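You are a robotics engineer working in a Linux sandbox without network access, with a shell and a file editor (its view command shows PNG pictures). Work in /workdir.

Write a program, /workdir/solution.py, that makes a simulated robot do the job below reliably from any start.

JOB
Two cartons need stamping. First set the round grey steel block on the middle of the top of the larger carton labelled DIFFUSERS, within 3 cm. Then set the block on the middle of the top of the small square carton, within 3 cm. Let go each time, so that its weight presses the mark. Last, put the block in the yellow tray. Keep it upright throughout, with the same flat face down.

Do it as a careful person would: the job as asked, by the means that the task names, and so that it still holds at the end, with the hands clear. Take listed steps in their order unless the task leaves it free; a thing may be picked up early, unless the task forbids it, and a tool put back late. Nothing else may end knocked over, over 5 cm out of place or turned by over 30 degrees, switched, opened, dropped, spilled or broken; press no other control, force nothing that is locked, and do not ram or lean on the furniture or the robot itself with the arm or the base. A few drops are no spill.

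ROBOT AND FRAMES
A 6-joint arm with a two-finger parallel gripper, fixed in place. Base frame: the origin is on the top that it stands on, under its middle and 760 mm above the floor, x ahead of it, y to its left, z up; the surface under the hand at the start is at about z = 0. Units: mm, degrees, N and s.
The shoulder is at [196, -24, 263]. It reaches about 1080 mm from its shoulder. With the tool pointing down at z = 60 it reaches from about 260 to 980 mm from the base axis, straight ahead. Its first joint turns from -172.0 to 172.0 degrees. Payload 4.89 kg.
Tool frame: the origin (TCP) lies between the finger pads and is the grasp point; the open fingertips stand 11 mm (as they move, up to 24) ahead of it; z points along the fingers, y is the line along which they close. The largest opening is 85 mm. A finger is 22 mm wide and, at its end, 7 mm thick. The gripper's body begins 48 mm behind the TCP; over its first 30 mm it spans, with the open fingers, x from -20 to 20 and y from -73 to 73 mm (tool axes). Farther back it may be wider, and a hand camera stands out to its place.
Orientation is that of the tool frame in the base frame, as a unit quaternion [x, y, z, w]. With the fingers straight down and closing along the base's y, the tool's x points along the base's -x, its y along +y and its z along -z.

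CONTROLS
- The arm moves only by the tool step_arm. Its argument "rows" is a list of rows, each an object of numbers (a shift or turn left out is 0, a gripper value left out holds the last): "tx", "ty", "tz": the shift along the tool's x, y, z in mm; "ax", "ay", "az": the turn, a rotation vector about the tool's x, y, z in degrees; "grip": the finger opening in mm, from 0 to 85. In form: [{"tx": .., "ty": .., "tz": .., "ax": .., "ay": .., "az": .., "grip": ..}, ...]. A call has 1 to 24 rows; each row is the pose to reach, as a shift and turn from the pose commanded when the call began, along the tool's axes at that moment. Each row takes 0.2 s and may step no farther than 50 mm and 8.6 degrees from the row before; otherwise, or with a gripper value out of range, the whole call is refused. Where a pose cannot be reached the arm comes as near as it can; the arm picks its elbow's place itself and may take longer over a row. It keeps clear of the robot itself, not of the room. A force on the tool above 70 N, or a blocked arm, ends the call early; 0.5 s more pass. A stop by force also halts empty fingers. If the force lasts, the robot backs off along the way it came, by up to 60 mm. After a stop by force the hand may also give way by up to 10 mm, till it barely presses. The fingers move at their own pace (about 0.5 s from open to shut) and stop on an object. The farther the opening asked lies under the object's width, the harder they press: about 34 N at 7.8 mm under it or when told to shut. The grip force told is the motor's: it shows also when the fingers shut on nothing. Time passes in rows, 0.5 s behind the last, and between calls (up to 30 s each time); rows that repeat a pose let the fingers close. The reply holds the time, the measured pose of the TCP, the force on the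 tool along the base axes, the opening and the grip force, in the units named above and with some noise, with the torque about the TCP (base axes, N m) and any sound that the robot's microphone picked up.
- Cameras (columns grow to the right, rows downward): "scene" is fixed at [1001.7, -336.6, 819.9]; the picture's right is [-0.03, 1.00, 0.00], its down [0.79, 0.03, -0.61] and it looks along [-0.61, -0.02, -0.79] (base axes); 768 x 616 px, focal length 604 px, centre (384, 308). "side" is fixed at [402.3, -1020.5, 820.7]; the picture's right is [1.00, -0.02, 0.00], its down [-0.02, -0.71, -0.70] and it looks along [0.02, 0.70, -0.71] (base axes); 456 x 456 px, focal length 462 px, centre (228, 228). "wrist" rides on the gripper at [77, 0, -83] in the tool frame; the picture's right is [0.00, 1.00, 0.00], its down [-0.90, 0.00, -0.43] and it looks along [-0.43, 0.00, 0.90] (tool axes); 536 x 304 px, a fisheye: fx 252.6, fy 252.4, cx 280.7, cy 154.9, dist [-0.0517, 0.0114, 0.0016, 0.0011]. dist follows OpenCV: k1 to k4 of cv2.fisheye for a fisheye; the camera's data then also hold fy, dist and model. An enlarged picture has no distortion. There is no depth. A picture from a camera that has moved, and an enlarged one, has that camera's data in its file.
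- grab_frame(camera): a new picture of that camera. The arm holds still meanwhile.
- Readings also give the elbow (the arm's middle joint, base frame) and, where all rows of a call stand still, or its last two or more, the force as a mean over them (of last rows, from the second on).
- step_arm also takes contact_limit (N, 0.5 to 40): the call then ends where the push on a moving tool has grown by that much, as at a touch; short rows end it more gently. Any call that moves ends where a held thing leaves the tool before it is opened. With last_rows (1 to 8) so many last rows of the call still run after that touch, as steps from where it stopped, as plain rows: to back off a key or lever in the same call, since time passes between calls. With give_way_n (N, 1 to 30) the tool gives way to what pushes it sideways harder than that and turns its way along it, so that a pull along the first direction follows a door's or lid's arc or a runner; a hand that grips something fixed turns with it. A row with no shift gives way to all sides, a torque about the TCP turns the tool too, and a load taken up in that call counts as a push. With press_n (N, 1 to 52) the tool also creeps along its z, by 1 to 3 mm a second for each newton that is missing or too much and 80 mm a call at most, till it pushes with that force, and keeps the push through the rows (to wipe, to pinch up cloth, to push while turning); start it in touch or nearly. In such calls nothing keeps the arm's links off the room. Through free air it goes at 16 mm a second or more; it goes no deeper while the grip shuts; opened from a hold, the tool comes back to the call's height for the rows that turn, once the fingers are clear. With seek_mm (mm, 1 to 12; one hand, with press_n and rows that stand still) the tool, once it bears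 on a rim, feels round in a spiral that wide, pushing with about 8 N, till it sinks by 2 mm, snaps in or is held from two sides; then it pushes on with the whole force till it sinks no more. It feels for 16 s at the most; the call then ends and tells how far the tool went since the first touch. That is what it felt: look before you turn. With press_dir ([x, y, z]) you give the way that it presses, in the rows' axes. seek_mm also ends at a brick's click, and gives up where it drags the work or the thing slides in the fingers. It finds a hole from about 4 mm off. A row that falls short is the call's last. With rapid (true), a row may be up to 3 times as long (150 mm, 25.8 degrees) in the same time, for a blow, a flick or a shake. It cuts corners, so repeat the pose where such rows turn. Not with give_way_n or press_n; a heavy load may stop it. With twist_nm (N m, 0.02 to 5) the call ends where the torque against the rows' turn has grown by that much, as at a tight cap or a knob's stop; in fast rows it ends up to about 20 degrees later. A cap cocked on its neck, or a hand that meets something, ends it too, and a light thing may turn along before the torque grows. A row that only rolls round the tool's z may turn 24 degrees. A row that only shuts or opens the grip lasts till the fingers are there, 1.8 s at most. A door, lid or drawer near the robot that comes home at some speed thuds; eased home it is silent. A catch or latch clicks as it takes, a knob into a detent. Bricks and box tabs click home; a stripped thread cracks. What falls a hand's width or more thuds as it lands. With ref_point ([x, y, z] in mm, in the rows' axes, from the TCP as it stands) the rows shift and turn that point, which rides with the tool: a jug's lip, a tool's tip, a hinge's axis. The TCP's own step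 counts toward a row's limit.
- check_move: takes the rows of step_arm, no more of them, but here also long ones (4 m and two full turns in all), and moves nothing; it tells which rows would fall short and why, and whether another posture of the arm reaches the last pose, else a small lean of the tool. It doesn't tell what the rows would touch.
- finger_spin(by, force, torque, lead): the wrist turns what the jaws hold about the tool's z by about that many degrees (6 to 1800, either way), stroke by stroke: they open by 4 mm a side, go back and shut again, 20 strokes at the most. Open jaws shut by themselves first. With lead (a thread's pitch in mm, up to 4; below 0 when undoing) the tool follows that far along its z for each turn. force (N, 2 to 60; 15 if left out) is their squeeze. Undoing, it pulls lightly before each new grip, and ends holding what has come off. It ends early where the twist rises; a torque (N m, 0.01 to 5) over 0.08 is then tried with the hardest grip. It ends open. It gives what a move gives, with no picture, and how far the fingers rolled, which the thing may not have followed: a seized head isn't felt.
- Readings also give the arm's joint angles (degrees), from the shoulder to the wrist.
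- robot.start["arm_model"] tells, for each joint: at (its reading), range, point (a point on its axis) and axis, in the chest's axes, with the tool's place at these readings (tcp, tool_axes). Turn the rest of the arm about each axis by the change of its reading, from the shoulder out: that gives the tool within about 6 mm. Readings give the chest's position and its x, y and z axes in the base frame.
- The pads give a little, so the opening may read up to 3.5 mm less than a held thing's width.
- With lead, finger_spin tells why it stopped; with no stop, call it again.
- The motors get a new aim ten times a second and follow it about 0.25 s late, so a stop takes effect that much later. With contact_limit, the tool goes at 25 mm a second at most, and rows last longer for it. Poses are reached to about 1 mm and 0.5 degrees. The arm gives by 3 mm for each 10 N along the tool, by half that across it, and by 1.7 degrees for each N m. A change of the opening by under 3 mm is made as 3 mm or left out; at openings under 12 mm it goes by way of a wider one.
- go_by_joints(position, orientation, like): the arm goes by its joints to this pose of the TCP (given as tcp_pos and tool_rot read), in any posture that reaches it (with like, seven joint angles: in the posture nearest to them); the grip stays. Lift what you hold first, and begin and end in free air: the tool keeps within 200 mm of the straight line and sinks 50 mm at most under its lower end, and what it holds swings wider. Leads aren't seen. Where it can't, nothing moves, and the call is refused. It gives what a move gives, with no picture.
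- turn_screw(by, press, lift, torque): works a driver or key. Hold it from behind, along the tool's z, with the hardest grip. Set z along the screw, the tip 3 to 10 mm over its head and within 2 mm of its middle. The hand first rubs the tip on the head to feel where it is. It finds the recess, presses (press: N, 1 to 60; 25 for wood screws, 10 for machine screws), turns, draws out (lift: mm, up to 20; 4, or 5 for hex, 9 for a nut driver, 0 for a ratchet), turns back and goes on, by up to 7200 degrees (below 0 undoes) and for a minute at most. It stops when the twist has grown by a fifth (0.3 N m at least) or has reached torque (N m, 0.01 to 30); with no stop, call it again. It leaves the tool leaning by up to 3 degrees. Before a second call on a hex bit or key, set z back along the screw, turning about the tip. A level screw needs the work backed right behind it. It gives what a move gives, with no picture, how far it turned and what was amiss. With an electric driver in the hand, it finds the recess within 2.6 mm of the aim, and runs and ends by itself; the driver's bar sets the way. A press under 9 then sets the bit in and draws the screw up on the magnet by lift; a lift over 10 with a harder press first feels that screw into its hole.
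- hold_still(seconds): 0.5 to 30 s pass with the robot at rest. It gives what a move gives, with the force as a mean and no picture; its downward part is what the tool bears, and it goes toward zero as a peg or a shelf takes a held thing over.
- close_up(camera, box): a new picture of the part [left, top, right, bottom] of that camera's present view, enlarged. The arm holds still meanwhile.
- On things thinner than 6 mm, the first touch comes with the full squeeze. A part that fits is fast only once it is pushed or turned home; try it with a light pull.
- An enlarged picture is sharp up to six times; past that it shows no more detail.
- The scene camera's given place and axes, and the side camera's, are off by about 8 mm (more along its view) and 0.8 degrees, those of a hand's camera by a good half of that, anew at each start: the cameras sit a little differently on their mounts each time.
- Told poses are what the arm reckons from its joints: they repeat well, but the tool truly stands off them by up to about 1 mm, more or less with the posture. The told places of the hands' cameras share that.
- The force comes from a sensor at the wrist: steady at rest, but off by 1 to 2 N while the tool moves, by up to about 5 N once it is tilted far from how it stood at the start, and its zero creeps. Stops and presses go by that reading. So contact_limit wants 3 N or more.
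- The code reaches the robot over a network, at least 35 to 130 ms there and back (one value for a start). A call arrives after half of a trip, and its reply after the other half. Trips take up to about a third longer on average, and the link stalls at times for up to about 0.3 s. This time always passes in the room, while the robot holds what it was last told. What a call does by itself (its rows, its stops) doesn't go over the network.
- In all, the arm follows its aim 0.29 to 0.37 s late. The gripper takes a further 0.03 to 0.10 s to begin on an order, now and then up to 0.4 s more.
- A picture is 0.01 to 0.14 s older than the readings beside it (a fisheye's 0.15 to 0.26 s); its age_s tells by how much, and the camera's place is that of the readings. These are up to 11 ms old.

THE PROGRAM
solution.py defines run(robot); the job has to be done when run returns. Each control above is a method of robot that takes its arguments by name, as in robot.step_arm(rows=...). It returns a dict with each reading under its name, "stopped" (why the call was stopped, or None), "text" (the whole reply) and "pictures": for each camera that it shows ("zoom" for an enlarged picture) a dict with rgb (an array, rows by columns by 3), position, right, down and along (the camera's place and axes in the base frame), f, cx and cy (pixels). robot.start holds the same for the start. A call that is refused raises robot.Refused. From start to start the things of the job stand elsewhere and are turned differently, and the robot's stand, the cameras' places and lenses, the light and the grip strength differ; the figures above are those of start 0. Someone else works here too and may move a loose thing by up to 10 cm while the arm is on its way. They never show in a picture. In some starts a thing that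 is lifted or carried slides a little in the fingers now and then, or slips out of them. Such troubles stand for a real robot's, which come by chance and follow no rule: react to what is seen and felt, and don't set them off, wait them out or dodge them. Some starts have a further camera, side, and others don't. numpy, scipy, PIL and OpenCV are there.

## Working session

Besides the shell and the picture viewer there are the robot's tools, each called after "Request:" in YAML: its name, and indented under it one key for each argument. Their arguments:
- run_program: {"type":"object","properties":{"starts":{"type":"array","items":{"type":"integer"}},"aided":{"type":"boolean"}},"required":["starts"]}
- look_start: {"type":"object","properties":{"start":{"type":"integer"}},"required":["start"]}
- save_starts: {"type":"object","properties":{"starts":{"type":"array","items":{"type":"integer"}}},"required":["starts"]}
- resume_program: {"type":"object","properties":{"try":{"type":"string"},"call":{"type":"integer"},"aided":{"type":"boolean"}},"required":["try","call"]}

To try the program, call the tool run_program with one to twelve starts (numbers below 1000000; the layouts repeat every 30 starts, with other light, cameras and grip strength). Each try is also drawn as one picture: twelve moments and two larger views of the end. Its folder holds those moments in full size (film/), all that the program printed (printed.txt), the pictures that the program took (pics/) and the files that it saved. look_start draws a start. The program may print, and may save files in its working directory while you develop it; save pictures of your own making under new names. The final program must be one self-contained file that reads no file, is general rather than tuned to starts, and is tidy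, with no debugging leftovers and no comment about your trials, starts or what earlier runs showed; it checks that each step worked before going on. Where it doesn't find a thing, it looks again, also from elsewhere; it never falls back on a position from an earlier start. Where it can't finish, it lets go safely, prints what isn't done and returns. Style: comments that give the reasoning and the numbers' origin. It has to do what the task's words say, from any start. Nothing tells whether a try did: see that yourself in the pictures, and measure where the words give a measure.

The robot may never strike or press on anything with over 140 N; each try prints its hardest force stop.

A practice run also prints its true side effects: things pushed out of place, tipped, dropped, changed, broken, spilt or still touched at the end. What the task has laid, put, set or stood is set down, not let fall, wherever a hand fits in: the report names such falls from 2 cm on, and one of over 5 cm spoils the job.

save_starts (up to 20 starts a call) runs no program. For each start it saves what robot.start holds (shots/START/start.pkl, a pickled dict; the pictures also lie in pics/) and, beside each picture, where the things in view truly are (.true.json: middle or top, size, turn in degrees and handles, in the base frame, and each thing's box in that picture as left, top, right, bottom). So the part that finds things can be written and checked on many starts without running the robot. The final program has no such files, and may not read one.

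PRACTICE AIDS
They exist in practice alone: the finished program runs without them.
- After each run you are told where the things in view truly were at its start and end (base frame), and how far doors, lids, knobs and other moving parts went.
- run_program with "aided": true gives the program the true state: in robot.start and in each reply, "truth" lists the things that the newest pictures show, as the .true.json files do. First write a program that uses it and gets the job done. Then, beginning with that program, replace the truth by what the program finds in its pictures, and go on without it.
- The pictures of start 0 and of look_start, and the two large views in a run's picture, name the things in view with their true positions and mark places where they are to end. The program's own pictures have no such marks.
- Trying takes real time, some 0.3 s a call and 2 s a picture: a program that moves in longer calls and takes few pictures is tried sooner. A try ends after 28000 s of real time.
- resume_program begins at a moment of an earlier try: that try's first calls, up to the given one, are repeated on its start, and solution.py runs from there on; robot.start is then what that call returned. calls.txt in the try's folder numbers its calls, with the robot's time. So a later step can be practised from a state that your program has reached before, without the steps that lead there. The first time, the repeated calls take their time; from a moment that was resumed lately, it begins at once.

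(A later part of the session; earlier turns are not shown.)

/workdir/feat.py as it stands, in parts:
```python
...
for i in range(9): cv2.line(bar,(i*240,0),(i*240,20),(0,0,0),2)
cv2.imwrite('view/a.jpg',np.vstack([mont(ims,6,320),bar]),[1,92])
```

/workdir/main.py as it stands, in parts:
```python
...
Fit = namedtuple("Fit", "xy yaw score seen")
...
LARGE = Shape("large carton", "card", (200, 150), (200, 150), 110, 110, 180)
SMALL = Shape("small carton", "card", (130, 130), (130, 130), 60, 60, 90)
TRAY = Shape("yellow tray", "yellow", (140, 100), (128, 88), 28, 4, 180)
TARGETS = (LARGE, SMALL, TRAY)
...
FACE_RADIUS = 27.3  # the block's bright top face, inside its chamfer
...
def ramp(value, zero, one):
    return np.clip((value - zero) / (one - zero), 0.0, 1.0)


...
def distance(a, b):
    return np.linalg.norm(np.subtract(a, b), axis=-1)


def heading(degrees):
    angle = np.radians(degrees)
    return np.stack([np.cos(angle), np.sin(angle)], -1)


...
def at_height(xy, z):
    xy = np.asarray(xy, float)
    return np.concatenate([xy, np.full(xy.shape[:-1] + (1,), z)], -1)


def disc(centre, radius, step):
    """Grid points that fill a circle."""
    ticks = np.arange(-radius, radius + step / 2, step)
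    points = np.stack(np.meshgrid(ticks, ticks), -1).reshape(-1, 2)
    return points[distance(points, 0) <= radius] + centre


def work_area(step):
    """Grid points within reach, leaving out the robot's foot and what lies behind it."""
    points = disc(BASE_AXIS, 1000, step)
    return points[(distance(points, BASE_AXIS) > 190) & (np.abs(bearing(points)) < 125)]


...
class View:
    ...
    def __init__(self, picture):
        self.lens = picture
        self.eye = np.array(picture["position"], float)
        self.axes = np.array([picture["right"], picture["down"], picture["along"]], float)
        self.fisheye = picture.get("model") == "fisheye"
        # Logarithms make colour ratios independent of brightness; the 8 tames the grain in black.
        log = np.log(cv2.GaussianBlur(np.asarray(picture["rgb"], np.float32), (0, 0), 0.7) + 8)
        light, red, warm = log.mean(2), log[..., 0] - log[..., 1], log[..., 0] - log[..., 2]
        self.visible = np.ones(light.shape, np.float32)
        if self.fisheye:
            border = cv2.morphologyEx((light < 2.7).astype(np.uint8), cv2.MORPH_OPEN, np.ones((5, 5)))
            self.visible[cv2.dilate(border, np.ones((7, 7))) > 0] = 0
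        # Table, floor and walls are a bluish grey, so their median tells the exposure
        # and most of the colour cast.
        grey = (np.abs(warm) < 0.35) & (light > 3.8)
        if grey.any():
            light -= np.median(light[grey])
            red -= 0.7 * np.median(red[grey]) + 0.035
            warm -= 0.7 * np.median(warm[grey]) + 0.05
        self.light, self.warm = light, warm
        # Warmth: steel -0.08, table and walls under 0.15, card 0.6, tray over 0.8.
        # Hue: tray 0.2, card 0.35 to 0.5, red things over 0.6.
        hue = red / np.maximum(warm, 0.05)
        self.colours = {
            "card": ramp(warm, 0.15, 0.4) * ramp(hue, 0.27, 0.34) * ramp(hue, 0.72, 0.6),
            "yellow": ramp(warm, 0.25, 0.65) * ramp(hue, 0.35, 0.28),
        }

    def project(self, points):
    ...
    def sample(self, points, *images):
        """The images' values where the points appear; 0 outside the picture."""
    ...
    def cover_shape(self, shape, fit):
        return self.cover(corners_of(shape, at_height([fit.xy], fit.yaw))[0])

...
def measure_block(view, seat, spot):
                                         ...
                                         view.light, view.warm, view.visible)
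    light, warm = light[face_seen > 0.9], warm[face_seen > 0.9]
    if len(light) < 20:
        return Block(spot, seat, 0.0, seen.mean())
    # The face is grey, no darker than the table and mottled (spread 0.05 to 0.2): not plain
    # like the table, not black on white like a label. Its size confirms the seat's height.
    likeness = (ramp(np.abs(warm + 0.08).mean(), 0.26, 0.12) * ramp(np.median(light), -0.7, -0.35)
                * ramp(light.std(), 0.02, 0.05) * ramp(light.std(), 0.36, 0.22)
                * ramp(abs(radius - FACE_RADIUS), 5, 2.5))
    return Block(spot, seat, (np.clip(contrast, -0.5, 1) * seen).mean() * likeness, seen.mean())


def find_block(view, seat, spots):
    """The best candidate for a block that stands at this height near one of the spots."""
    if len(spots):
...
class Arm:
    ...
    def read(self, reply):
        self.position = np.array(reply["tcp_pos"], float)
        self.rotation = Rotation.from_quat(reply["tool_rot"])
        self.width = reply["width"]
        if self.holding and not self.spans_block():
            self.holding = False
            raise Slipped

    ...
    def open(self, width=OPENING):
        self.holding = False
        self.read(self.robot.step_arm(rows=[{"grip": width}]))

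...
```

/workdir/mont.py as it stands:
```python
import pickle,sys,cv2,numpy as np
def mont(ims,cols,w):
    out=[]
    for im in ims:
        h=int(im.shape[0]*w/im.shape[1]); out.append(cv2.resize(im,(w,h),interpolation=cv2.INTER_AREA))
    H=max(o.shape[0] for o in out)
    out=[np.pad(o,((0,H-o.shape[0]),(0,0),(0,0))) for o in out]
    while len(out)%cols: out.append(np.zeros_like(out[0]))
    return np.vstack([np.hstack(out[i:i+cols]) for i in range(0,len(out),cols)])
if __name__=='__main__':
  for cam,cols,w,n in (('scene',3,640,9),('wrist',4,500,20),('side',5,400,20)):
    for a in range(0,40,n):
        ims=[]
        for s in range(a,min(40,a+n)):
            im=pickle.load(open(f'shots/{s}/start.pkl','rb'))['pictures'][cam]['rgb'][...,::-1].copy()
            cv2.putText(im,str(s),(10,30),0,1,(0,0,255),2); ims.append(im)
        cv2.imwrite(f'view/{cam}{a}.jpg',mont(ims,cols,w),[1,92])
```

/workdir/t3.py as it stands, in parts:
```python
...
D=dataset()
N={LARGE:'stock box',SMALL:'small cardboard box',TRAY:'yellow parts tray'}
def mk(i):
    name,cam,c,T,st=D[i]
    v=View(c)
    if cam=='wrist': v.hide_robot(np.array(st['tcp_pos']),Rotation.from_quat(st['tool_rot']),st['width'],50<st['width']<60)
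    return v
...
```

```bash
    if len(clutter):
        sideways = distance(points[:, None, :2], clutter).min(1) - 3
        gaps.append(np.maximum(sideways, points[:, 2] - TRAY.height).min())
    return sum((max(30 - gap, 0) / 30) ** 3 for gap in gaps)


# --------------------------------------------------------------------- the job

class Job:
    def __init__(self, robot):
        self.robot = robot
        self.arm = Arm(robot)
        self.fixed_cameras = [name for name in robot.start["pictures"] if name != "wrist"]
        self.mount = None   # the wrist camera's shift and turn, once measured
        self.view = None    # the latest wrist picture
        self.fits = {}      # where cartons and tray were last seen
        self.block = None   # where the block was last seen
        self.source = None  # the pose in which the block was picked up
        self.todo = list(TARGETS)

    # Looking

    def look(self):
        arm = self.arm
        view = View(self.robot.grab_frame(camera="wrist")["pictures"]["wrist"])
        view.hide_robot(arm.position, arm.rotation, arm.width, arm.holding)
        if self.mount:
            shift, turn = self.mount
            view.eye = view.eye + arm.rotation.apply(shift)
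            view.axes = (arm.rotation * turn * arm.rotation.inv()).apply(view.axes)
        self.view = view
        for shape, fit in self.fits.items():
            # A thing may have been moved by 100 mm, and a fixed camera may be off by 40.
            fit = self.shape_in(view, shape, disc(fit.xy, 140, 10))
            if fit and fit.score > SHAPE_SURE and fit.score > 0.7 * fit.seen:
                self.fits[shape] = fit
        return view

    def shape_in(self, view, shape, spots=None):
        # The small carton's outline would partly fit into a corner of the large one.
        taken = view.cover_shape(LARGE, self.fits[LARGE]) if shape is SMALL and LARGE in self.fits else None
        return find_shape(view, shape, work_area(12) if spots is None else spots, taken)

    def block_in(self, view):
        """The block, wherever it stands: on a carton, in the tray or on the table."""
        spots = work_area(4)
        on_table, finds = np.ones(len(spots), bool), []
        for shape, fit in self.fits.items():
            beyond = beyond_outline(shape, fit, spots)
            finds.append(find_block(view, shape.seat, spots[beyond < (-10 if shape is TRAY else 15)]))
            on_table &= beyond > -10
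        return best_of(finds + [find_block(view, 0, spots[on_table])])

    def look_from_above(self, xy, z, turn=0):
        """A wrist picture from over this place, or from as near to it as the arm comes with ease."""
        around = bearing(xy)
        xy = BASE_AXIS + heading(around) * np.clip(distance(xy, BASE_AXIS), ROOMY_RADIUS, 880)
        lean = self.source.lean if self.arm.holding else 0
        self.arm.travel(Pose(at_height(xy, z), around + turn, lean))
        return self.look()

    def search_views(self):
        """Pictures from ever other places: the fixed cameras, and the wrist on a sweep over the table."""
        known = [fit.xy for fit in self.fits.values()] or [self.arm.position[:2]]
        middle = bearing(np.mean(known, 0))
        for radius, turn in ((0, 0), (480, 0), (480, 45), (720, 25), (720, -25), (480, -45), (380, 0)):
            if radius:
                yield self.look_from_above(BASE_AXIS + heading(np.clip(middle + turn, -105, 105)) * radius, 300)
            # With the arm in a new place, the fixed cameras see what it has hidden.
            for name in self.fixed_cameras:
                yield View(self.robot.grab_frame(camera=name)["pictures"][name])

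    def locate(self, name, finder, last, z, sure, fair):
        """Find a thing and measure it from straight above, beginning where it was last seen."""
        def from_above(xy):
            for turn in (0, 0, 50):
                find = finder(self.look_from_above(xy, z, turn))
                if not find or find.score < fair:
                    return None
                if distance(find.xy, xy) < 45 and find.score > sure:
                    return find
                xy, doubtful = find.xy, find
            doubts.append(doubtful)
            return None

        doubts = []
        find = from_above(last.xy) if last else None
        views = self.search_views()
        while not find:
            view = next(views, None)
            if view is None:
                break
            hint = finder(view)
            if hint and hint.score > sure:
                find = from_above(hint.xy)
        find = find or best_of(doubts)
        if not find:
            raise Unfinished(f"the {name} was not found")
        return find

    def locate_shape(self, shape):
        self.fits[shape] = self.locate(shape.name, lambda view: self.shape_in(view, shape), self.fits.get(shape),
                                       max(TRAVEL_Z, shape.height + 120), SHAPE_SURE, 0.35)

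    def locate_block(self):
        z = 220 + (self.block.seat / 2 if self.block else 0)
        self.block = self.locate("block", self.block_in, self.block, z, BLOCK_SURE, BLOCK_FAIR)

    def survey(self):
        """First places of all things, so that no long search is needed with the block in hand."""
        views = [View(self.robot.start["pictures"][name]) for name in self.fixed_cameras]
        for shape in TARGETS:
            fit = best_of(self.shape_in(view, shape) for view in views)
            if fit and fit.score > SHAPE_SURE:
                self.fits[shape] = fit
        block = best_of(self.block_in(view) for view in views)
        self.block = block if block and block.score > BLOCK_FAIR else None
        for shape in TARGETS:
            if shape not in self.fits:
                self.locate_shape(shape)

    def calibrate(self):
        """Measure the wrist camera's mount on the block: uncorrected, it may aim at the pads' edges."""
        for _ in range(3):
            self.locate_block()
            block, sightings = self.block, []
            for turn, z in ((0, 220), (-60, 260), (-60, FREE_Z), (60, FREE_Z), (60, 260)):
                view = self.look_from_above(block.xy, z + block.seat, turn)
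                find = find_block(view, block.seat, disc(block.xy, 24, 3))
                if find and find.score > BLOCK_SURE:
                    sightings.append((view.eye, self.arm.rotation, find))
            if len(sightings) >= 4:
                shift, turn, left = fit_mount(sightings)
                # More disagreement than this means that the block was moved meanwhile.
                if left < 1.5:
                    self.mount = shift, turn
                    return
        print("The wrist camera could not be calibrated; its told place is used.")

    # Planning

    def plan(self, xy, seat, leans, clutter=(), avoid=()):
        """Reachable poses for the block at this place, those with the most room first."""
        obstacles = [(shape, fit) for shape, fit in self.fits.items() if shape is TRAY or shape.seat != seat]
        obstacles.append((PLATE, PLATE_FIT))
        rated = []
        for lean in leans:
            # The last joint allows these turns from the arm's bearing at any radius.
            for turn in range(-160, 131, 10):
                pose = grip_pose(xy, seat, bearing(xy) + turn, lean)
                cost = crowding(pose, obstacles, clutter) + abs(turn) / 2000 + abs(lean) / 40
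                cost += sum(abs(wrap(pose.yaw - yaw)) < 25 for yaw in avoid)
                rated.append((cost, pose))
        return (pose for _, pose in sorted(rated, key=lambda pair: pair[0]) if self.arm.can_reach(pose))

    def plan_placing(self, shape, lean):
        return next(self.plan(self.fits[shape].xy, shape.seat, [lean]), None)

    def plan_picking(self, shape, avoid):
        """A grip on the block that also serves to set it on the shape.

        The hand leans only where it must, and only about the closing line: the pads
        stay vertical, and the block stays upright as long as the lean is kept.
        """
        block, clutter = self.block, ()
        if block.seat == 0:
            # Whatever is coloured on the grey table is in the way, known or not.
            around = disc(block.xy, 90, 4)
            warm, seen = self.view.sample(at_height(around, 12), self.view.warm, self.view.visible)
            clutter = around[(warm > 0.35) & (seen > 0.5)]
        serves = {}
        for pose in self.plan(block.xy, block.seat, (0, 12, -12, 24, -24), clutter, avoid):
            if pose.lean not in serves:
                serves[pose.lean] = self.plan_placing(shape, pose.lean) is not None
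            if serves[pose.lean]:
                return pose
        raise Unfinished(f"the arm cannot take the block from where it is to the {shape.name}")

    # Acting

    def block_near(self, play):
        """Where the block is now, or None if it is over play mm from where it was."""
        view, block = self.look(), self.block
        find = find_block(view, block.seat, disc(block.xy, 15, 3))
        if find and find.score > BLOCK_FAIR and find.seen > 0.8:
            return find if distance(find.xy, block.xy) < play else None
        # Behind the plate it cannot be checked; the touch and the grip's width will tell.
        return block if measure_block(view, block.seat, block.xy).seen <= 0.8 else None

    def pick(self, shape):
        """Take the block, which has just been located, for setting it on the shape."""
        arm, avoid = self.arm, []
        for attempt in range(6):
            if attempt:
                self.locate_block()
            pose = self.plan_picking(shape, avoid)
            if not (arm.travel(raised(pose, TRAVEL_Z)) and arm.lower(raised(pose, pose.xyz[2] + PAUSE_Z))):
                avoid.append(pose.yaw)
                continue
            block = self.block_near(7)
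            if not block:
                continue
            self.block, pose = block, grip_pose(block.xy, block.seat, pose.yaw, pose.lean)
            if not arm.lower(pose):
                avoid.append(pose.yaw)
                continue
            if not self.block_near(6):
                continue
            if arm.close():
                self.source = pose
                return
            arm.open()
        raise Unfinished("the block could not be gripped")

    def stays_put(self, shape, fit, play):
        """Whether the shape still stands as fitted, as far as the close view shows."""
        now = self.shape_in(self.look(), shape, disc(fit.xy, 120, 10))
        if not now:
            return False
        return distance(now.xy, fit.xy) < play or now.score < 0.3

    def touch_down(self, pose):
        """Lower the held block till it bears. True if it does so at about the pose's height."""
        arm, z = self.arm, pose.xyz[2]
        # The block weighs 4.3 N, so a push of 5 means that it stands. Short rows make the touch gentle.
        if arm.lower(raised(pose, z + 10)):
            arm.move(raised(pose, z - 10), step=2.5, contact_limit=5)
        # It may have slid down in the fingers; the tray's rim would stop it 24 mm high.
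        return -7 < arm.position[2] - z < 17

    def place(self, shape):
        """Set the held block on the shape's middle and let go. False if it is still in the hand."""
        arm = self.arm
        for _ in range(4):
            self.locate_shape(shape)
            fit, pose = self.fits[shape], self.plan_placing(shape, self.source.lean)
            if not pose:
                break
            if (arm.travel(raised(pose, TRAVEL_Z)) and arm.lower(raised(pose, pose.xyz[2] + PAUSE_Z))
                    and self.stays_put(shape, fit, 10) and self.touch_down(pose) and self.stays_put(shape, fit, 15)):
                arm.open()
                self.block = self.block._replace(xy=fit.xy, seat=shape.seat)
                return True
        return False

    def put_back(self):
        """Set a held block down where it came from, by touch, and let go."""
        arm, pose = self.arm, self.source
        arm.travel(raised(pose, TRAVEL_Z))
        if not self.touch_down(pose) and arm.position[2] < pose.xyz[2]:
            # What it stood on is gone: feel on down to the table.
            arm.move(raised(arm.pose, GRIP_Z - 8), step=4, contact_limit=5)
        arm.open()

    def rests_on(self, shape):
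        """Whether the block, just located, stands free where the task wants it."""
        block, fit = self.block, self.fits[shape]
        if block.seat != shape.seat:
            return False
        if shape is TRAY:
            return beyond_outline(shape, fit, block.xy) < -BLOCK_RADIUS
        return distance(block.xy, fit.xy) < TOLERANCE

    def deliver(self, shape):
        arm = self.arm
        for _ in range(10):
            try:
                self.pick(shape)
                placed = self.place(shape)
                if not placed:
                    self.put_back()
            except Slipped:
                print("The block slipped out of the fingers; it is picked up again.")
                placed = False
                self.block = self.block._replace(xy=arm.position[:2])
                arm.rise()
                arm.open()
            self.locate_block()
            if placed and self.rests_on(shape):
                return
        raise Unfinished(f"the block could not be set on the {shape.name}")

    def work(self):
        self.survey()
        self.arm.open()
        self.calibrate()
        self.locate_block()
        while self.todo:
            self.deliver(self.todo[0])
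            print(f"The block was set down and let go: {self.todo.pop(0).name}.")

    def withdraw(self):
        """Leave the hand empty and clear of everything."""
        try:
            if self.arm.holding:
                self.put_back()
        except Slipped:
            print("The block slipped out of the fingers.")
        self.arm.rise()


def run(robot):
    job = Job(robot)
    try:
        job.work()
    except (Unfinished, robot.Refused) as trouble:
        print(f"Stopped: {trouble}. Not done: {', '.join(shape.name for shape in job.todo)}.")
    job.withdraw()
E
cat > t3.py <<'E'
from geo import dataset
from main import *
import time,pickle
from multiprocessing import Pool
cv2.setNumThreads(1)
D=dataset()
N={LARGE:'stock box',SMALL:'small cardboard box',TRAY:'yellow parts tray'}
def mk(i):
    name,cam,c,T,st=D[i]
    v=View(c)
    if cam=='wrist': v.hide_robot(np.array(st['tcp_pos']),Rotation.from_quat(st['tool_rot']),st['width'],50<st['width']<60)
    return v
def one(i):
    name,cam,c,T,st=D[i]; v=mk(i); out=[]
    j=Job.__new__(Job); j.fits={sh:Fit(np.array(T[N[sh]]['centre'][:2]),T[N[sh]]['yaw'],1,1) for sh in TARGETS if N[sh] in T}
    tcp=np.array(st['tcp_pos'])
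    for sh,t in j.fits.items():
        f=j.shape_in(v,sh)
        out.append(dict(i=i,name=name,cam=cam,what=sh.name,err=distance(f.xy,t.xy) if f else 999,score=f.score if f else 0,seen=f.seen if f else 0,off=distance(tcp[:2],t.xy),h=tcp[2]-sh.seat,w=st['width']))
    if st['width']>62:
        t=T['steel bench block']; t0=time.time(); f=j.block_in(v); xy=np.array(t['centre'][:2])
        G=work_area(4); o=find_block(v,0,G[distance(G,xy)>80]) if t['foot_top_z'][0]<3 else None
        out.append(dict(i=i,name=name,cam=cam,what='block',err=distance(f.xy,xy)+10*max(0,abs(f.seat-t['foot_top_z'][0])-2),score=f.score,seen=f.seen,off=distance(tcp[:2],xy),h=tcp[2]-t['foot_top_z'][0],other=o.score if o else 0,w=st['width']))
    return out
if __name__=='__main__':
    with Pool(2) as p: R=sum(p.map(one,range(len(D))),[])
    pickle.dump(R,open('r3.pkl','wb'))
E
cat > a3.py <<'E'
import pickle,numpy as np
R=pickle.load(open('r3.pkl','rb'))
np.set_printoptions(precision=2,suppress=True,linewidth=200)
G={'fixed0':lambda r:r['cam']!='wrist' and '.' not in r['name'],
'above':lambda r:r['cam']=='wrist' and r['off']<30 and r['h']>105,
'mid':lambda r:r['cam']=='wrist' and r['off']<30 and 55<r['h']<=105,
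'low':lambda r:r['cam']=='wrist' and r['off']<30 and r['h']<=55}
for w in ('large carton','small carton','yellow tray','block'):
    for g,f in G.items():
        r=[x for x in R if x['what']==w and f(x)]
        if not r: continue
        lim=45 if g=='fixed0' else 14
        ok=[x for x in r if x['err']<lim]
        print(w,g,len(r),len(ok),'err',np.percentile([x['err'] for x in ok],[50,100]),'score',np.percentile([x['score'] for x in ok],[0,10,50]),'sup',np.percentile([x['score']/x['seen'] for x in ok],[0,10]),[(x['name'],int(x['err']),round(float(x['score']),2)) for x in r if x['err']>=lim][:5])
    bad=sorted([x for x in R if x['what']==w and x['err']>(45 if x['cam']!='wrist' else 25)],key=lambda x:-x['score'])[:6]
    print('   wrong',[(x['name'],x['cam'],int(x['err']),round(float(x['score']),2),round(float(x['seen']),2)) for x in bad])
print([(x['name'],x['cam'],round(float(x['other']),2)) for x in sorted([x for x in R if x['what']=='block'],key=lambda x:-x['other'])[:8]])
E
export OMP_NUM_THREADS=1 OPENBLAS_NUM_THREADS=1; time python3 t3.py; python3 a3.py
```

```text
large carton fixed0 80 80 err [10.22 32.05] score [0.51 0.64 0.83] sup [0.51 0.72] []
large carton above 35 35 err [ 4.81 11.01] score [0.54 0.64 0.77] sup [0.59 0.69] []
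large carton mid 46 46 err [ 5.   11.72] score [0.44 0.48 0.58] sup [0.59 0.69] []
large carton low 23 23 err [ 4.3  13.69] score [0.34 0.42 0.5 ] sup [0.65 0.71] []
   wrong [('23.18over', 'wrist', 31, 0.48, 0.55), ('23.25mid', 'wrist', 31, 0.48, 0.56), ('23.22after', 'wrist', 32, 0.48, 0.58), ('12.30after', 'wrist', 42, 0.44, 0.55), ('21.23lost', 'wrist', 31, 0.42, 0.47), ('7.8over', 'scene', 764, 0.4, 1.0)]
small carton fixed0 80 80 err [10.89 28.86] score [0.6  0.74 0.85] sup [0.62 0.75] []
small carton above 45 45 err [ 5.09 10.01] score [0.56 0.62 0.83] sup [0.69 0.75] []
small carton mid 33 33 err [5.16 8.51] score [0.47 0.53 0.65] sup [0.72 0.73] []
small carton low 22 22 err [4.37 8.68] score [0.45 0.51 0.59] sup [0.72 0.76] []
   wrong [('28', 'wrist', 704, 0.54, 1.0), ('27', 'wrist', 706, 0.47, 1.0), ('25.8over', 'scene', 664, 0.3, 1.0), ('1.1high', 'wrist', 690, 0.26, 0.64), ('6.19mid', 'wrist', 32, 0.23, 0.33), ('7.16low', 'wrist', 26, 0.21, 0.36)]
yellow tray fixed0 80 80 err [10.8  31.06] score [0.5  0.8  0.88] sup [0.5 0.8] []
yellow tray above 21 21 err [4.03 8.54] score [0.6  0.66 0.74] sup [0.74 0.85] []
yellow tray mid 10 10 err [2.66 8.63] score [0.47 0.49 0.55] sup [0.79 0.8 ] []
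yellow tray low 10 10 err [ 4.73 10.72] score [0.44 0.44 0.51] sup [0.73 0.79] []
   wrong [('23.4low', 'wrist', 26, 0.37, 0.37), ('23.5low', 'wrist', 25, 0.37, 0.37), ('21.3mid', 'wrist', 28, 0.33, 0.43), ('21.11mid', 'wrist', 29, 0.33, 0.42), ('11.4low', 'wrist', 36, 0.33, 0.46), ('11.5low', 'wrist', 36, 0.32, 0.46)]
block fixed0 80 79 err [10.43 33.92] score [0.7  0.88 0.98] sup [0.7  0.88] [('11', 798, 0.92)]
block above 127 127 err [4.12 9.8 ] score [0.71 0.97 1.  ] sup [0.71 0.97] []
block mid 83 70 err [5.21 8.1 ] score [0.83 0.91 1.  ] sup [0.83 0.91] [('6.6at', 86, 0.3), ('6.12low', 128, 0.41), ('6.13low', 128, 0.41), ('6.14at', 129, 0.41), ('6.20low', 128, 0.42)]
block low 38 38 err [6.2  7.96] score [0.61 0.77 0.96] sup [0.65 0.77] []
   wrong [('26.4low', 'wrist', 31, 0.96, 1.0), ('21.12low', 'wrist', 29, 0.93, 0.94), ('11', 'side', 798, 0.92, 1.0), ('12', 'wrist', 866, 0.68, 1.0), ('26', 'wrist', 582, 0.6, 1.0), ('6', 'wrist', 471, 0.56, 1.0)]
[('11', 'side', 0.92), ('0', 'side', 0.85), ('6.2high', 'scene', 0.84), ('36', 'side', 0.82), ('23', 'side', 0.78), ('0', 'wrist', 0.78), ('16', 'wrist', 0.77), ('37', 'side', 0.75)]
real	2m38.368s
user	4m46.619s
sys	0m7.966s
```

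```bash
cd /workdir; cat > v3.py <<'E'
from t3 import *
from mont import mont
R=pickle.load(open('r3.pkl','rb'))
ims=[]
def crop(c,v,b,txt):
    im=c['rgb'][...,::-1].copy()
    P=v.project(at_height(b.xy+heading(np.arange(0,360,20))*27.3,b.seat+22))
    u=P.mean(0).astype(int); im=cv2.getRectSubPix(im,(120,120),tuple(map(float,u))); im=cv2.resize(im,(240,240))
    for p in (P-u+60)*2: cv2.circle(im,tuple(p.astype(int).tolist()),1,(0,255,0))
    cv2.putText(im,txt+f' {b.score:.2f}',(2,14),0,.5,(0,0,255),1); return im
B=[x for x in R if x['what']=='block']
for x in sorted(B,key=lambda x:-x['other'])[:8]:
    v=mk(x['i']); c,T=D[x['i']][2:4]; G=work_area(4); o=find_block(v,0,G[distance(G,T['steel bench block']['centre'][:2])>80]); ims.append(crop(c,v,o,x['name']+x['cam'])); print(o)
for x in sorted([x for x in B if x['err']<14 and x['off']<30 and x['cam']=='wrist'],key=lambda x:x['score'])[:8]:
    v=mk(x['i']); c,T=D[x['i']][2:4]; t=T['steel bench block']; o=find_block(v,t['foot_top_z'][0],disc(np.array(t['centre'][:2]),20,3)); ims.append(crop(c,v,o,x['name']))
A=mont(ims,8,240)
ims=[]
for x in sorted([x for x in R if x['what']=='large carton' and x['cam']=='wrist' and x['off']<30],key=lambda x:x['score']/x['seen'])[:40:10]:
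    v=mk(x['i']); c=D[x['i']][2]; im=c['rgb'][...,::-1].copy(); im[...,0]=v.colours['card']*255; cv2.putText(im,x['name'],(2,14),0,.5,(0,0,255),1); ims.append(im)
cv2.imwrite('view/a.jpg',np.vstack([A,mont(ims,4,480)]))
E
python3 v3.py
```

```text
Block(xy=array([   3.96033347, -439.68335708]), seat=0, score=np.float64(0.9161283373832703), seen=np.float32(1.0))
Block(xy=array([-386.10949105,  893.17955832]), seat=0, score=np.float64(0.8458752632141113), seen=np.float32(1.0))
Block(xy=array([156.5002756 , 817.07722454]), seat=0, score=np.float64(0.8372121453285217), seen=np.float32(1.0))
Block(xy=array([499.99809348,  17.91836025]), seat=0, score=np.float64(0.8171641230583191), seen=np.float32(1.0))
Block(xy=array([571.17989998, 436.79203296]), seat=0, score=np.float64(0.7839657664299011), seen=np.float32(1.0))
Block(xy=array([ 265.08547059, -567.18059478]), seat=0, score=np.float64(0.7754970192909241), seen=np.float32(1.0))
Block(xy=array([ 647.22203994, -374.19657531]), seat=0, score=np.float64(0.7669417262077332), seen=np.float32(1.0))
Block(xy=array([ 134.10388025, -199.22655222]), seat=0, score=np.float64(0.7476904988288879), seen=np.float32(1.0))
```

View /workdir/view/a.jpg

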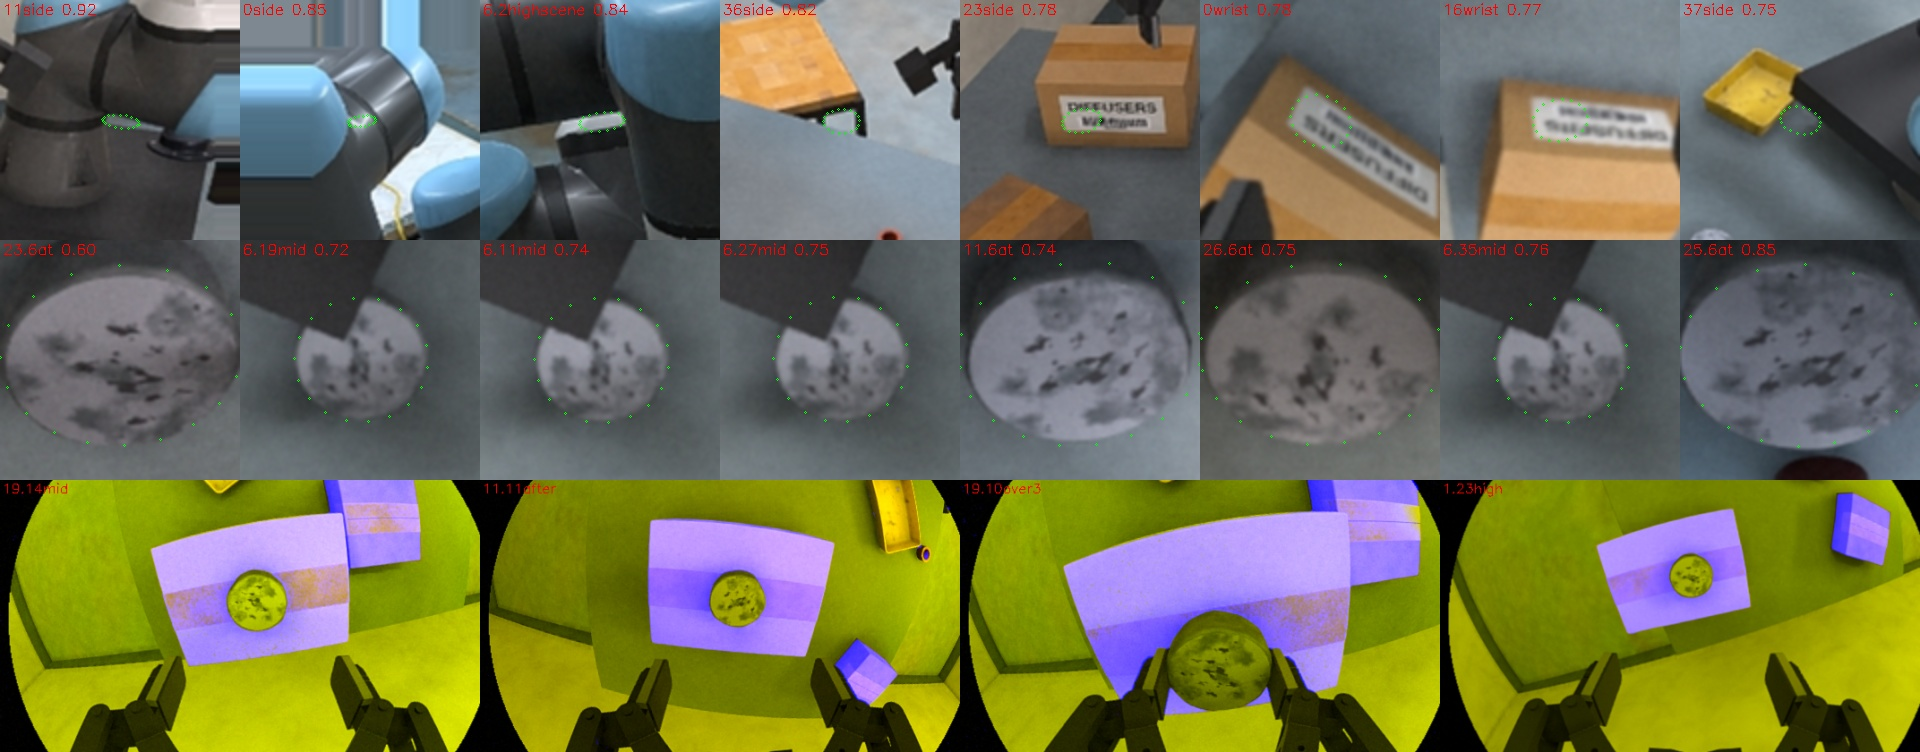

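```bash
cd /workdir; cat > st2.py <<'E'
from t3 import *
import collections
S=collections.defaultdict(list)
for i,(name,cam,c,T,st) in enumerate(D):
    if '.' in name and (cam!='wrist' or i%3): continue
    v=mk(i)
    log=np.log(cv2.GaussianBlur(np.asarray(c["rgb"],np.float32),(0,0),0.7)+8)
    light,red0,warm0=log.mean(2),log[...,0]-log[...,1],log[...,0]-log[...,2]
    g=(np.abs(warm0)<.35)&(light>3.8)
    for sh in TARGETS:
        if N[sh] not in T: continue
        t=T[N[sh]]; f=Fit(np.array(t['centre'][:2]),t['yaw'],1,1)
        m=cv2.erode(v.cover_shape(sh,f).astype(np.uint8),np.ones((15,15)))>0
        m&=(warm0>.45)&(v.visible>0)
        if m.sum()<300: continue
        row=[]
        for k in (0,.4,.7,1):
            red=red0[m]-k*(np.median(red0[g])+.05); warm=warm0[m]-k*(np.median(warm0[g])+.07)
            row+=list(np.percentile(red/warm,[15,85]))
        S[sh.name].append(row)
np.set_printoptions(precision=2,suppress=True,linewidth=200)
for k,v in S.items(): print(k,len(v)); print(np.percentile(v,[0,2,50,98,100],axis=0))
E
python3 st2.py
```

```text
large carton 209
[[0.25 0.27 0.3  0.32 0.31 0.35 0.32 0.35]
 [0.3  0.34 0.32 0.36 0.33 0.37 0.32 0.37]
 [0.36 0.4  0.36 0.4  0.36 0.4  0.36 0.41]
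 [0.41 0.45 0.4  0.44 0.4  0.44 0.41 0.44]
 [0.42 0.47 0.42 0.46 0.42 0.46 0.42 0.47]]
small carton 202
[[0.25 0.28 0.3  0.34 0.32 0.37 0.32 0.4 ]
 [0.31 0.38 0.32 0.39 0.33 0.4  0.33 0.41]
 [0.36 0.45 0.36 0.46 0.36 0.46 0.37 0.46]
 [0.44 0.5  0.44 0.49 0.44 0.48 0.44 0.48]
 [0.46 0.52 0.45 0.5  0.45 0.5  0.45 0.49]]
yellow tray 157
[[0.05 0.08 0.1  0.15 0.1  0.14 0.1  0.13]
 [0.09 0.12 0.11 0.15 0.12 0.16 0.11 0.15]
 [0.15 0.19 0.16 0.21 0.16 0.21 0.16 0.22]
 [0.21 0.27 0.2  0.25 0.2  0.26 0.21 0.26]
 [0.23 0.29 0.21 0.28 0.21 0.27 0.22 0.27]]
```

```bash
cd /workdir; python3 - <<'E'
s=open('main.py').read()
s=s.replace("ramp(hue, 0.27, 0.34)","ramp(hue, 0.25, 0.31)").replace("ramp(hue, 0.35, 0.28)","ramp(hue, 0.32, 0.26)")
s=s.replace("# Hue: tray 0.2, card 0.35 to 0.5, red things over 0.6.","# Hue: tray under 0.27, card 0.31 to 0.5, red things over 0.6.")
s=s.replace("""                * ramp(abs(radius - FACE_RADIUS), 5, 2.5))
""","""                * ramp(abs(radius - FACE_RADIUS), 5, 2.5))
    # Round it lies mostly what it stands on: unlike a patch of label, or a gap between dark robot parts.
    light, warm, ground_seen = view.sample(at_height(spot + spokes * 45, seat), view.light, view.warm, view.visible)
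    ground = (light > -1.0) & (warm < 0.25) if seat == 0 else warm > 0.2
    likeness *= ramp((ground * ground_seen).sum() / (ground_seen.sum() + 1), 0.2, 0.45)
""")
open('main.py','w').write(s)
E
cat > devtail.py <<'E'


# ---- development logger
import pickle as _pk, time as _tm
_run = run
def _tr(*a): print(*a, file=open('trace.txt', 'a'))
class _Spy:
    def __init__(s, r): s.r = r; s.start = r.start; s.Refused = r.Refused; s.log = []; s.state = r.start; s.T = {}; s.n = 0; s.note('start', r.start, {})
    def note(s, name, rep, kw):
        for t in rep.get('truth', []) or []: s.T[t['name']] = t
        if 'tcp_pos' in rep:
            s.state = {k: v for k, v in rep.items() if k != 'pictures'}
            b = s.T.get('steel bench block')
            _tr('  ', s.n, name, rep['clock'], rep['tcp_pos'], 'F', rep['contact_force'], 'w', rep['width'], (rep['stopped'] or '')[:45], (b['centre'], b['tilt']) if b else '')
        if name == 'check_move' and 'short' in rep['text']: _tr('  ', s.n, 'check', rep['text'][:90])
        if rep.get('pictures'): s.log.append((str(s.n), dict(rep, state=s.state, truth=list(s.T.values()))))
    def __getattr__(s, name):
        def f(**kw):
            rep = getattr(s.r, name)(**kw); s.n += 1; s.note(name, rep, kw); return rep
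        return f
def _fmt(x):
    if isinstance(x, Shape): return x.name
    if isinstance(x, (tuple, list)): return '(' + ' '.join(_fmt(v) for v in x) + ')'
    if isinstance(x, np.ndarray): return str(np.round(x, 1).tolist())
    if isinstance(x, Rotation): return _fmt(x.as_rotvec(degrees=True))
    if isinstance(x, (float, np.floating)): return f'{x:.2f}'
    return str(x)
def _wrap(n):
    f = getattr(Job, n)
    def g(s, *a):
        r = f(s, *a); extra = ''
        T = s.robot.T; N = {LARGE: 'stock box', SMALL: 'small cardboard box', TRAY: 'yellow parts tray'}
        if n in ('locate_block', 'survey', 'rests_on'): extra = _fmt(s.block)
        if n == 'calibrate': extra = _fmt(s.mount)
        if n == 'locate_shape': extra = _fmt(s.fits[a[0]])
        if T:
            b = s.block if n == 'locate_block' else r if n == 'block_near' else None
            if b: extra += ' ERR ' + _fmt(s.arm.rotation.inv().apply([*(b.xy - T['steel bench block']['centre'][:2]), 0])[:2])
            if n == 'locate_shape': extra += ' ERR ' + _fmt(s.fits[a[0]].xy - T[N[a[0]]]['centre'][:2])
            if n == 'rests_on': extra += ' TRUE_OFF ' + _fmt(distance(T['steel bench block']['centre'][:2], T[N[a[0]]]['centre'][:2]))
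        _tr(n, _fmt(a[:1]), '->', _fmt(r), extra); return r
    setattr(Job, n, g)
for _n in ('survey', 'calibrate', 'locate_block', 'locate_shape', 'plan_picking', 'plan_placing', 'block_near', 'stays_put', 'touch_down', 'rests_on', 'put_back'): _wrap(_n)
_fm = fit_mount
def fit_mount(sg):
    r = _fm(sg); _tr('fit_mount', len(sg), _fmt(r)); return r
def run(robot):
    spy = _Spy(robot)
    try: _run(spy)
    finally: _pk.dump(spy.log, open('log.pkl', 'wb'))
E
cat main.py devtail.py > solution.py
```

```text
(no output)
```

Request:
run_program:
  starts: [6,21,26]
  aided: true

```text
start 6: the program ran to its end; ended at 111 s after 85 calls; force stops 0; side effects: none; picture: runs/006_start6/film.png
truly, at the start (base frame, mm): steel bench block middle [226.0, -247.0, 11.0], turned 53.0 degrees; stock box middle [496.0, -606.0, 55.0], turned -29.0 degrees; small cardboard box middle [687.0, -326.0, 30.0], turned 67.0 degrees; yellow parts tray middle [304.0, -383.0, 14.0], turned 36.0 degrees; insulating tape roll middle [484.0, -209.0, 9.0], turned 135.0 degrees
truly, at the end (base frame, mm): steel bench block middle [304.0, -384.0, 15.0], turned 40.0 degrees; stock box middle [496.0, -606.0, 55.0], turned -29.0 degrees; small cardboard box middle [687.0, -326.0, 30.0], turned 67.0 degrees; yellow parts tray middle [304.0, -383.0, 14.0], turned 36.0 degrees; insulating tape roll middle [484.0, -209.0, 9.0], turned 135.0 degrees
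The block was set down and let go: large carton.
The block was set down and let go: small carton.
The block was set down and let go: yellow tray.

start 21: the program ran to its end; ended at 208 s after 166 calls; force stops 0; side effects: none; picture: runs/006_start21/film.png
truly, at the start (base frame, mm): steel bench block middle [225.0, -396.0, 11.0], turned -10.0 degrees; stock box middle [65.0, -800.0, 55.0], turned -171.0 degrees; small cardboard box middle [349.0, -630.0, 30.0], turned -84.0 degrees; yellow parts tray middle [188.0, -256.0, 14.0], turned -92.0 degrees; insulating tape roll middle [413.0, -490.0, 9.0], turned 90.0 degrees
truly, at the end (base frame, mm): steel bench block middle [189.0, -260.0, 15.0], turned 61.0 degrees; stock box middle [65.0, -800.0, 55.0], turned -171.0 degrees; small cardboard box middle [349.0, -630.0, 30.0], turned -84.0 degrees; yellow parts tray middle [188.0, -255.0, 14.0], turned -92.0 degrees; insulating tape roll middle [413.0, -490.0, 9.0], turned 90.0 degrees
The block slipped out of the fingers; it is picked up again.
The block was set down and let go: large carton.
The block slipped out of the fingers; it is picked up again.
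The block was set down and let go: small carton.
The block slipped out of the fingers; it is picked up again.
The block was set down and let go: yellow tray.

start 26: the program ran to its end; ended at 183 s after 140 calls; force stops 0; side effects: none; picture: runs/006_start26/film.png
truly, at the start (base frame, mm): steel bench block middle [623.0, -438.0, 11.0], turned 110.0 degrees; stock box middle [515.0, -657.0, 55.0], turned -135.0 degrees; small cardboard box middle [728.0, -304.0, 30.0], turned 140.0 degrees; yellow parts tray middle [479.0, -388.0, 14.0], turned -148.0 degrees; insulating tape roll middle [643.0, -247.0, 9.0], turned 135.0 degrees
truly, at the end (base frame, mm): steel bench block middle [479.0, -389.0, 15.0], turned 39.0 degrees; stock box middle [515.0, -657.0, 55.0], turned -135.0 degrees; small cardboard box middle [728.0, -304.0, 30.0], turned 140.0 degrees; yellow parts tray middle [479.0, -388.0, 14.0], turned -148.0 degrees; insulating tape roll middle [643.0, -247.0, 9.0], turned 135.0 degrees
The block slipped out of the fingers; it is picked up again.
The block slipped out of the fingers; it is picked up again.
The block was set down and let go: large carton.
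The block slipped out of the fingers; it is picked up again.
The block was set down and let go: small carton.
The block was set down and let go: yellow tray.
```

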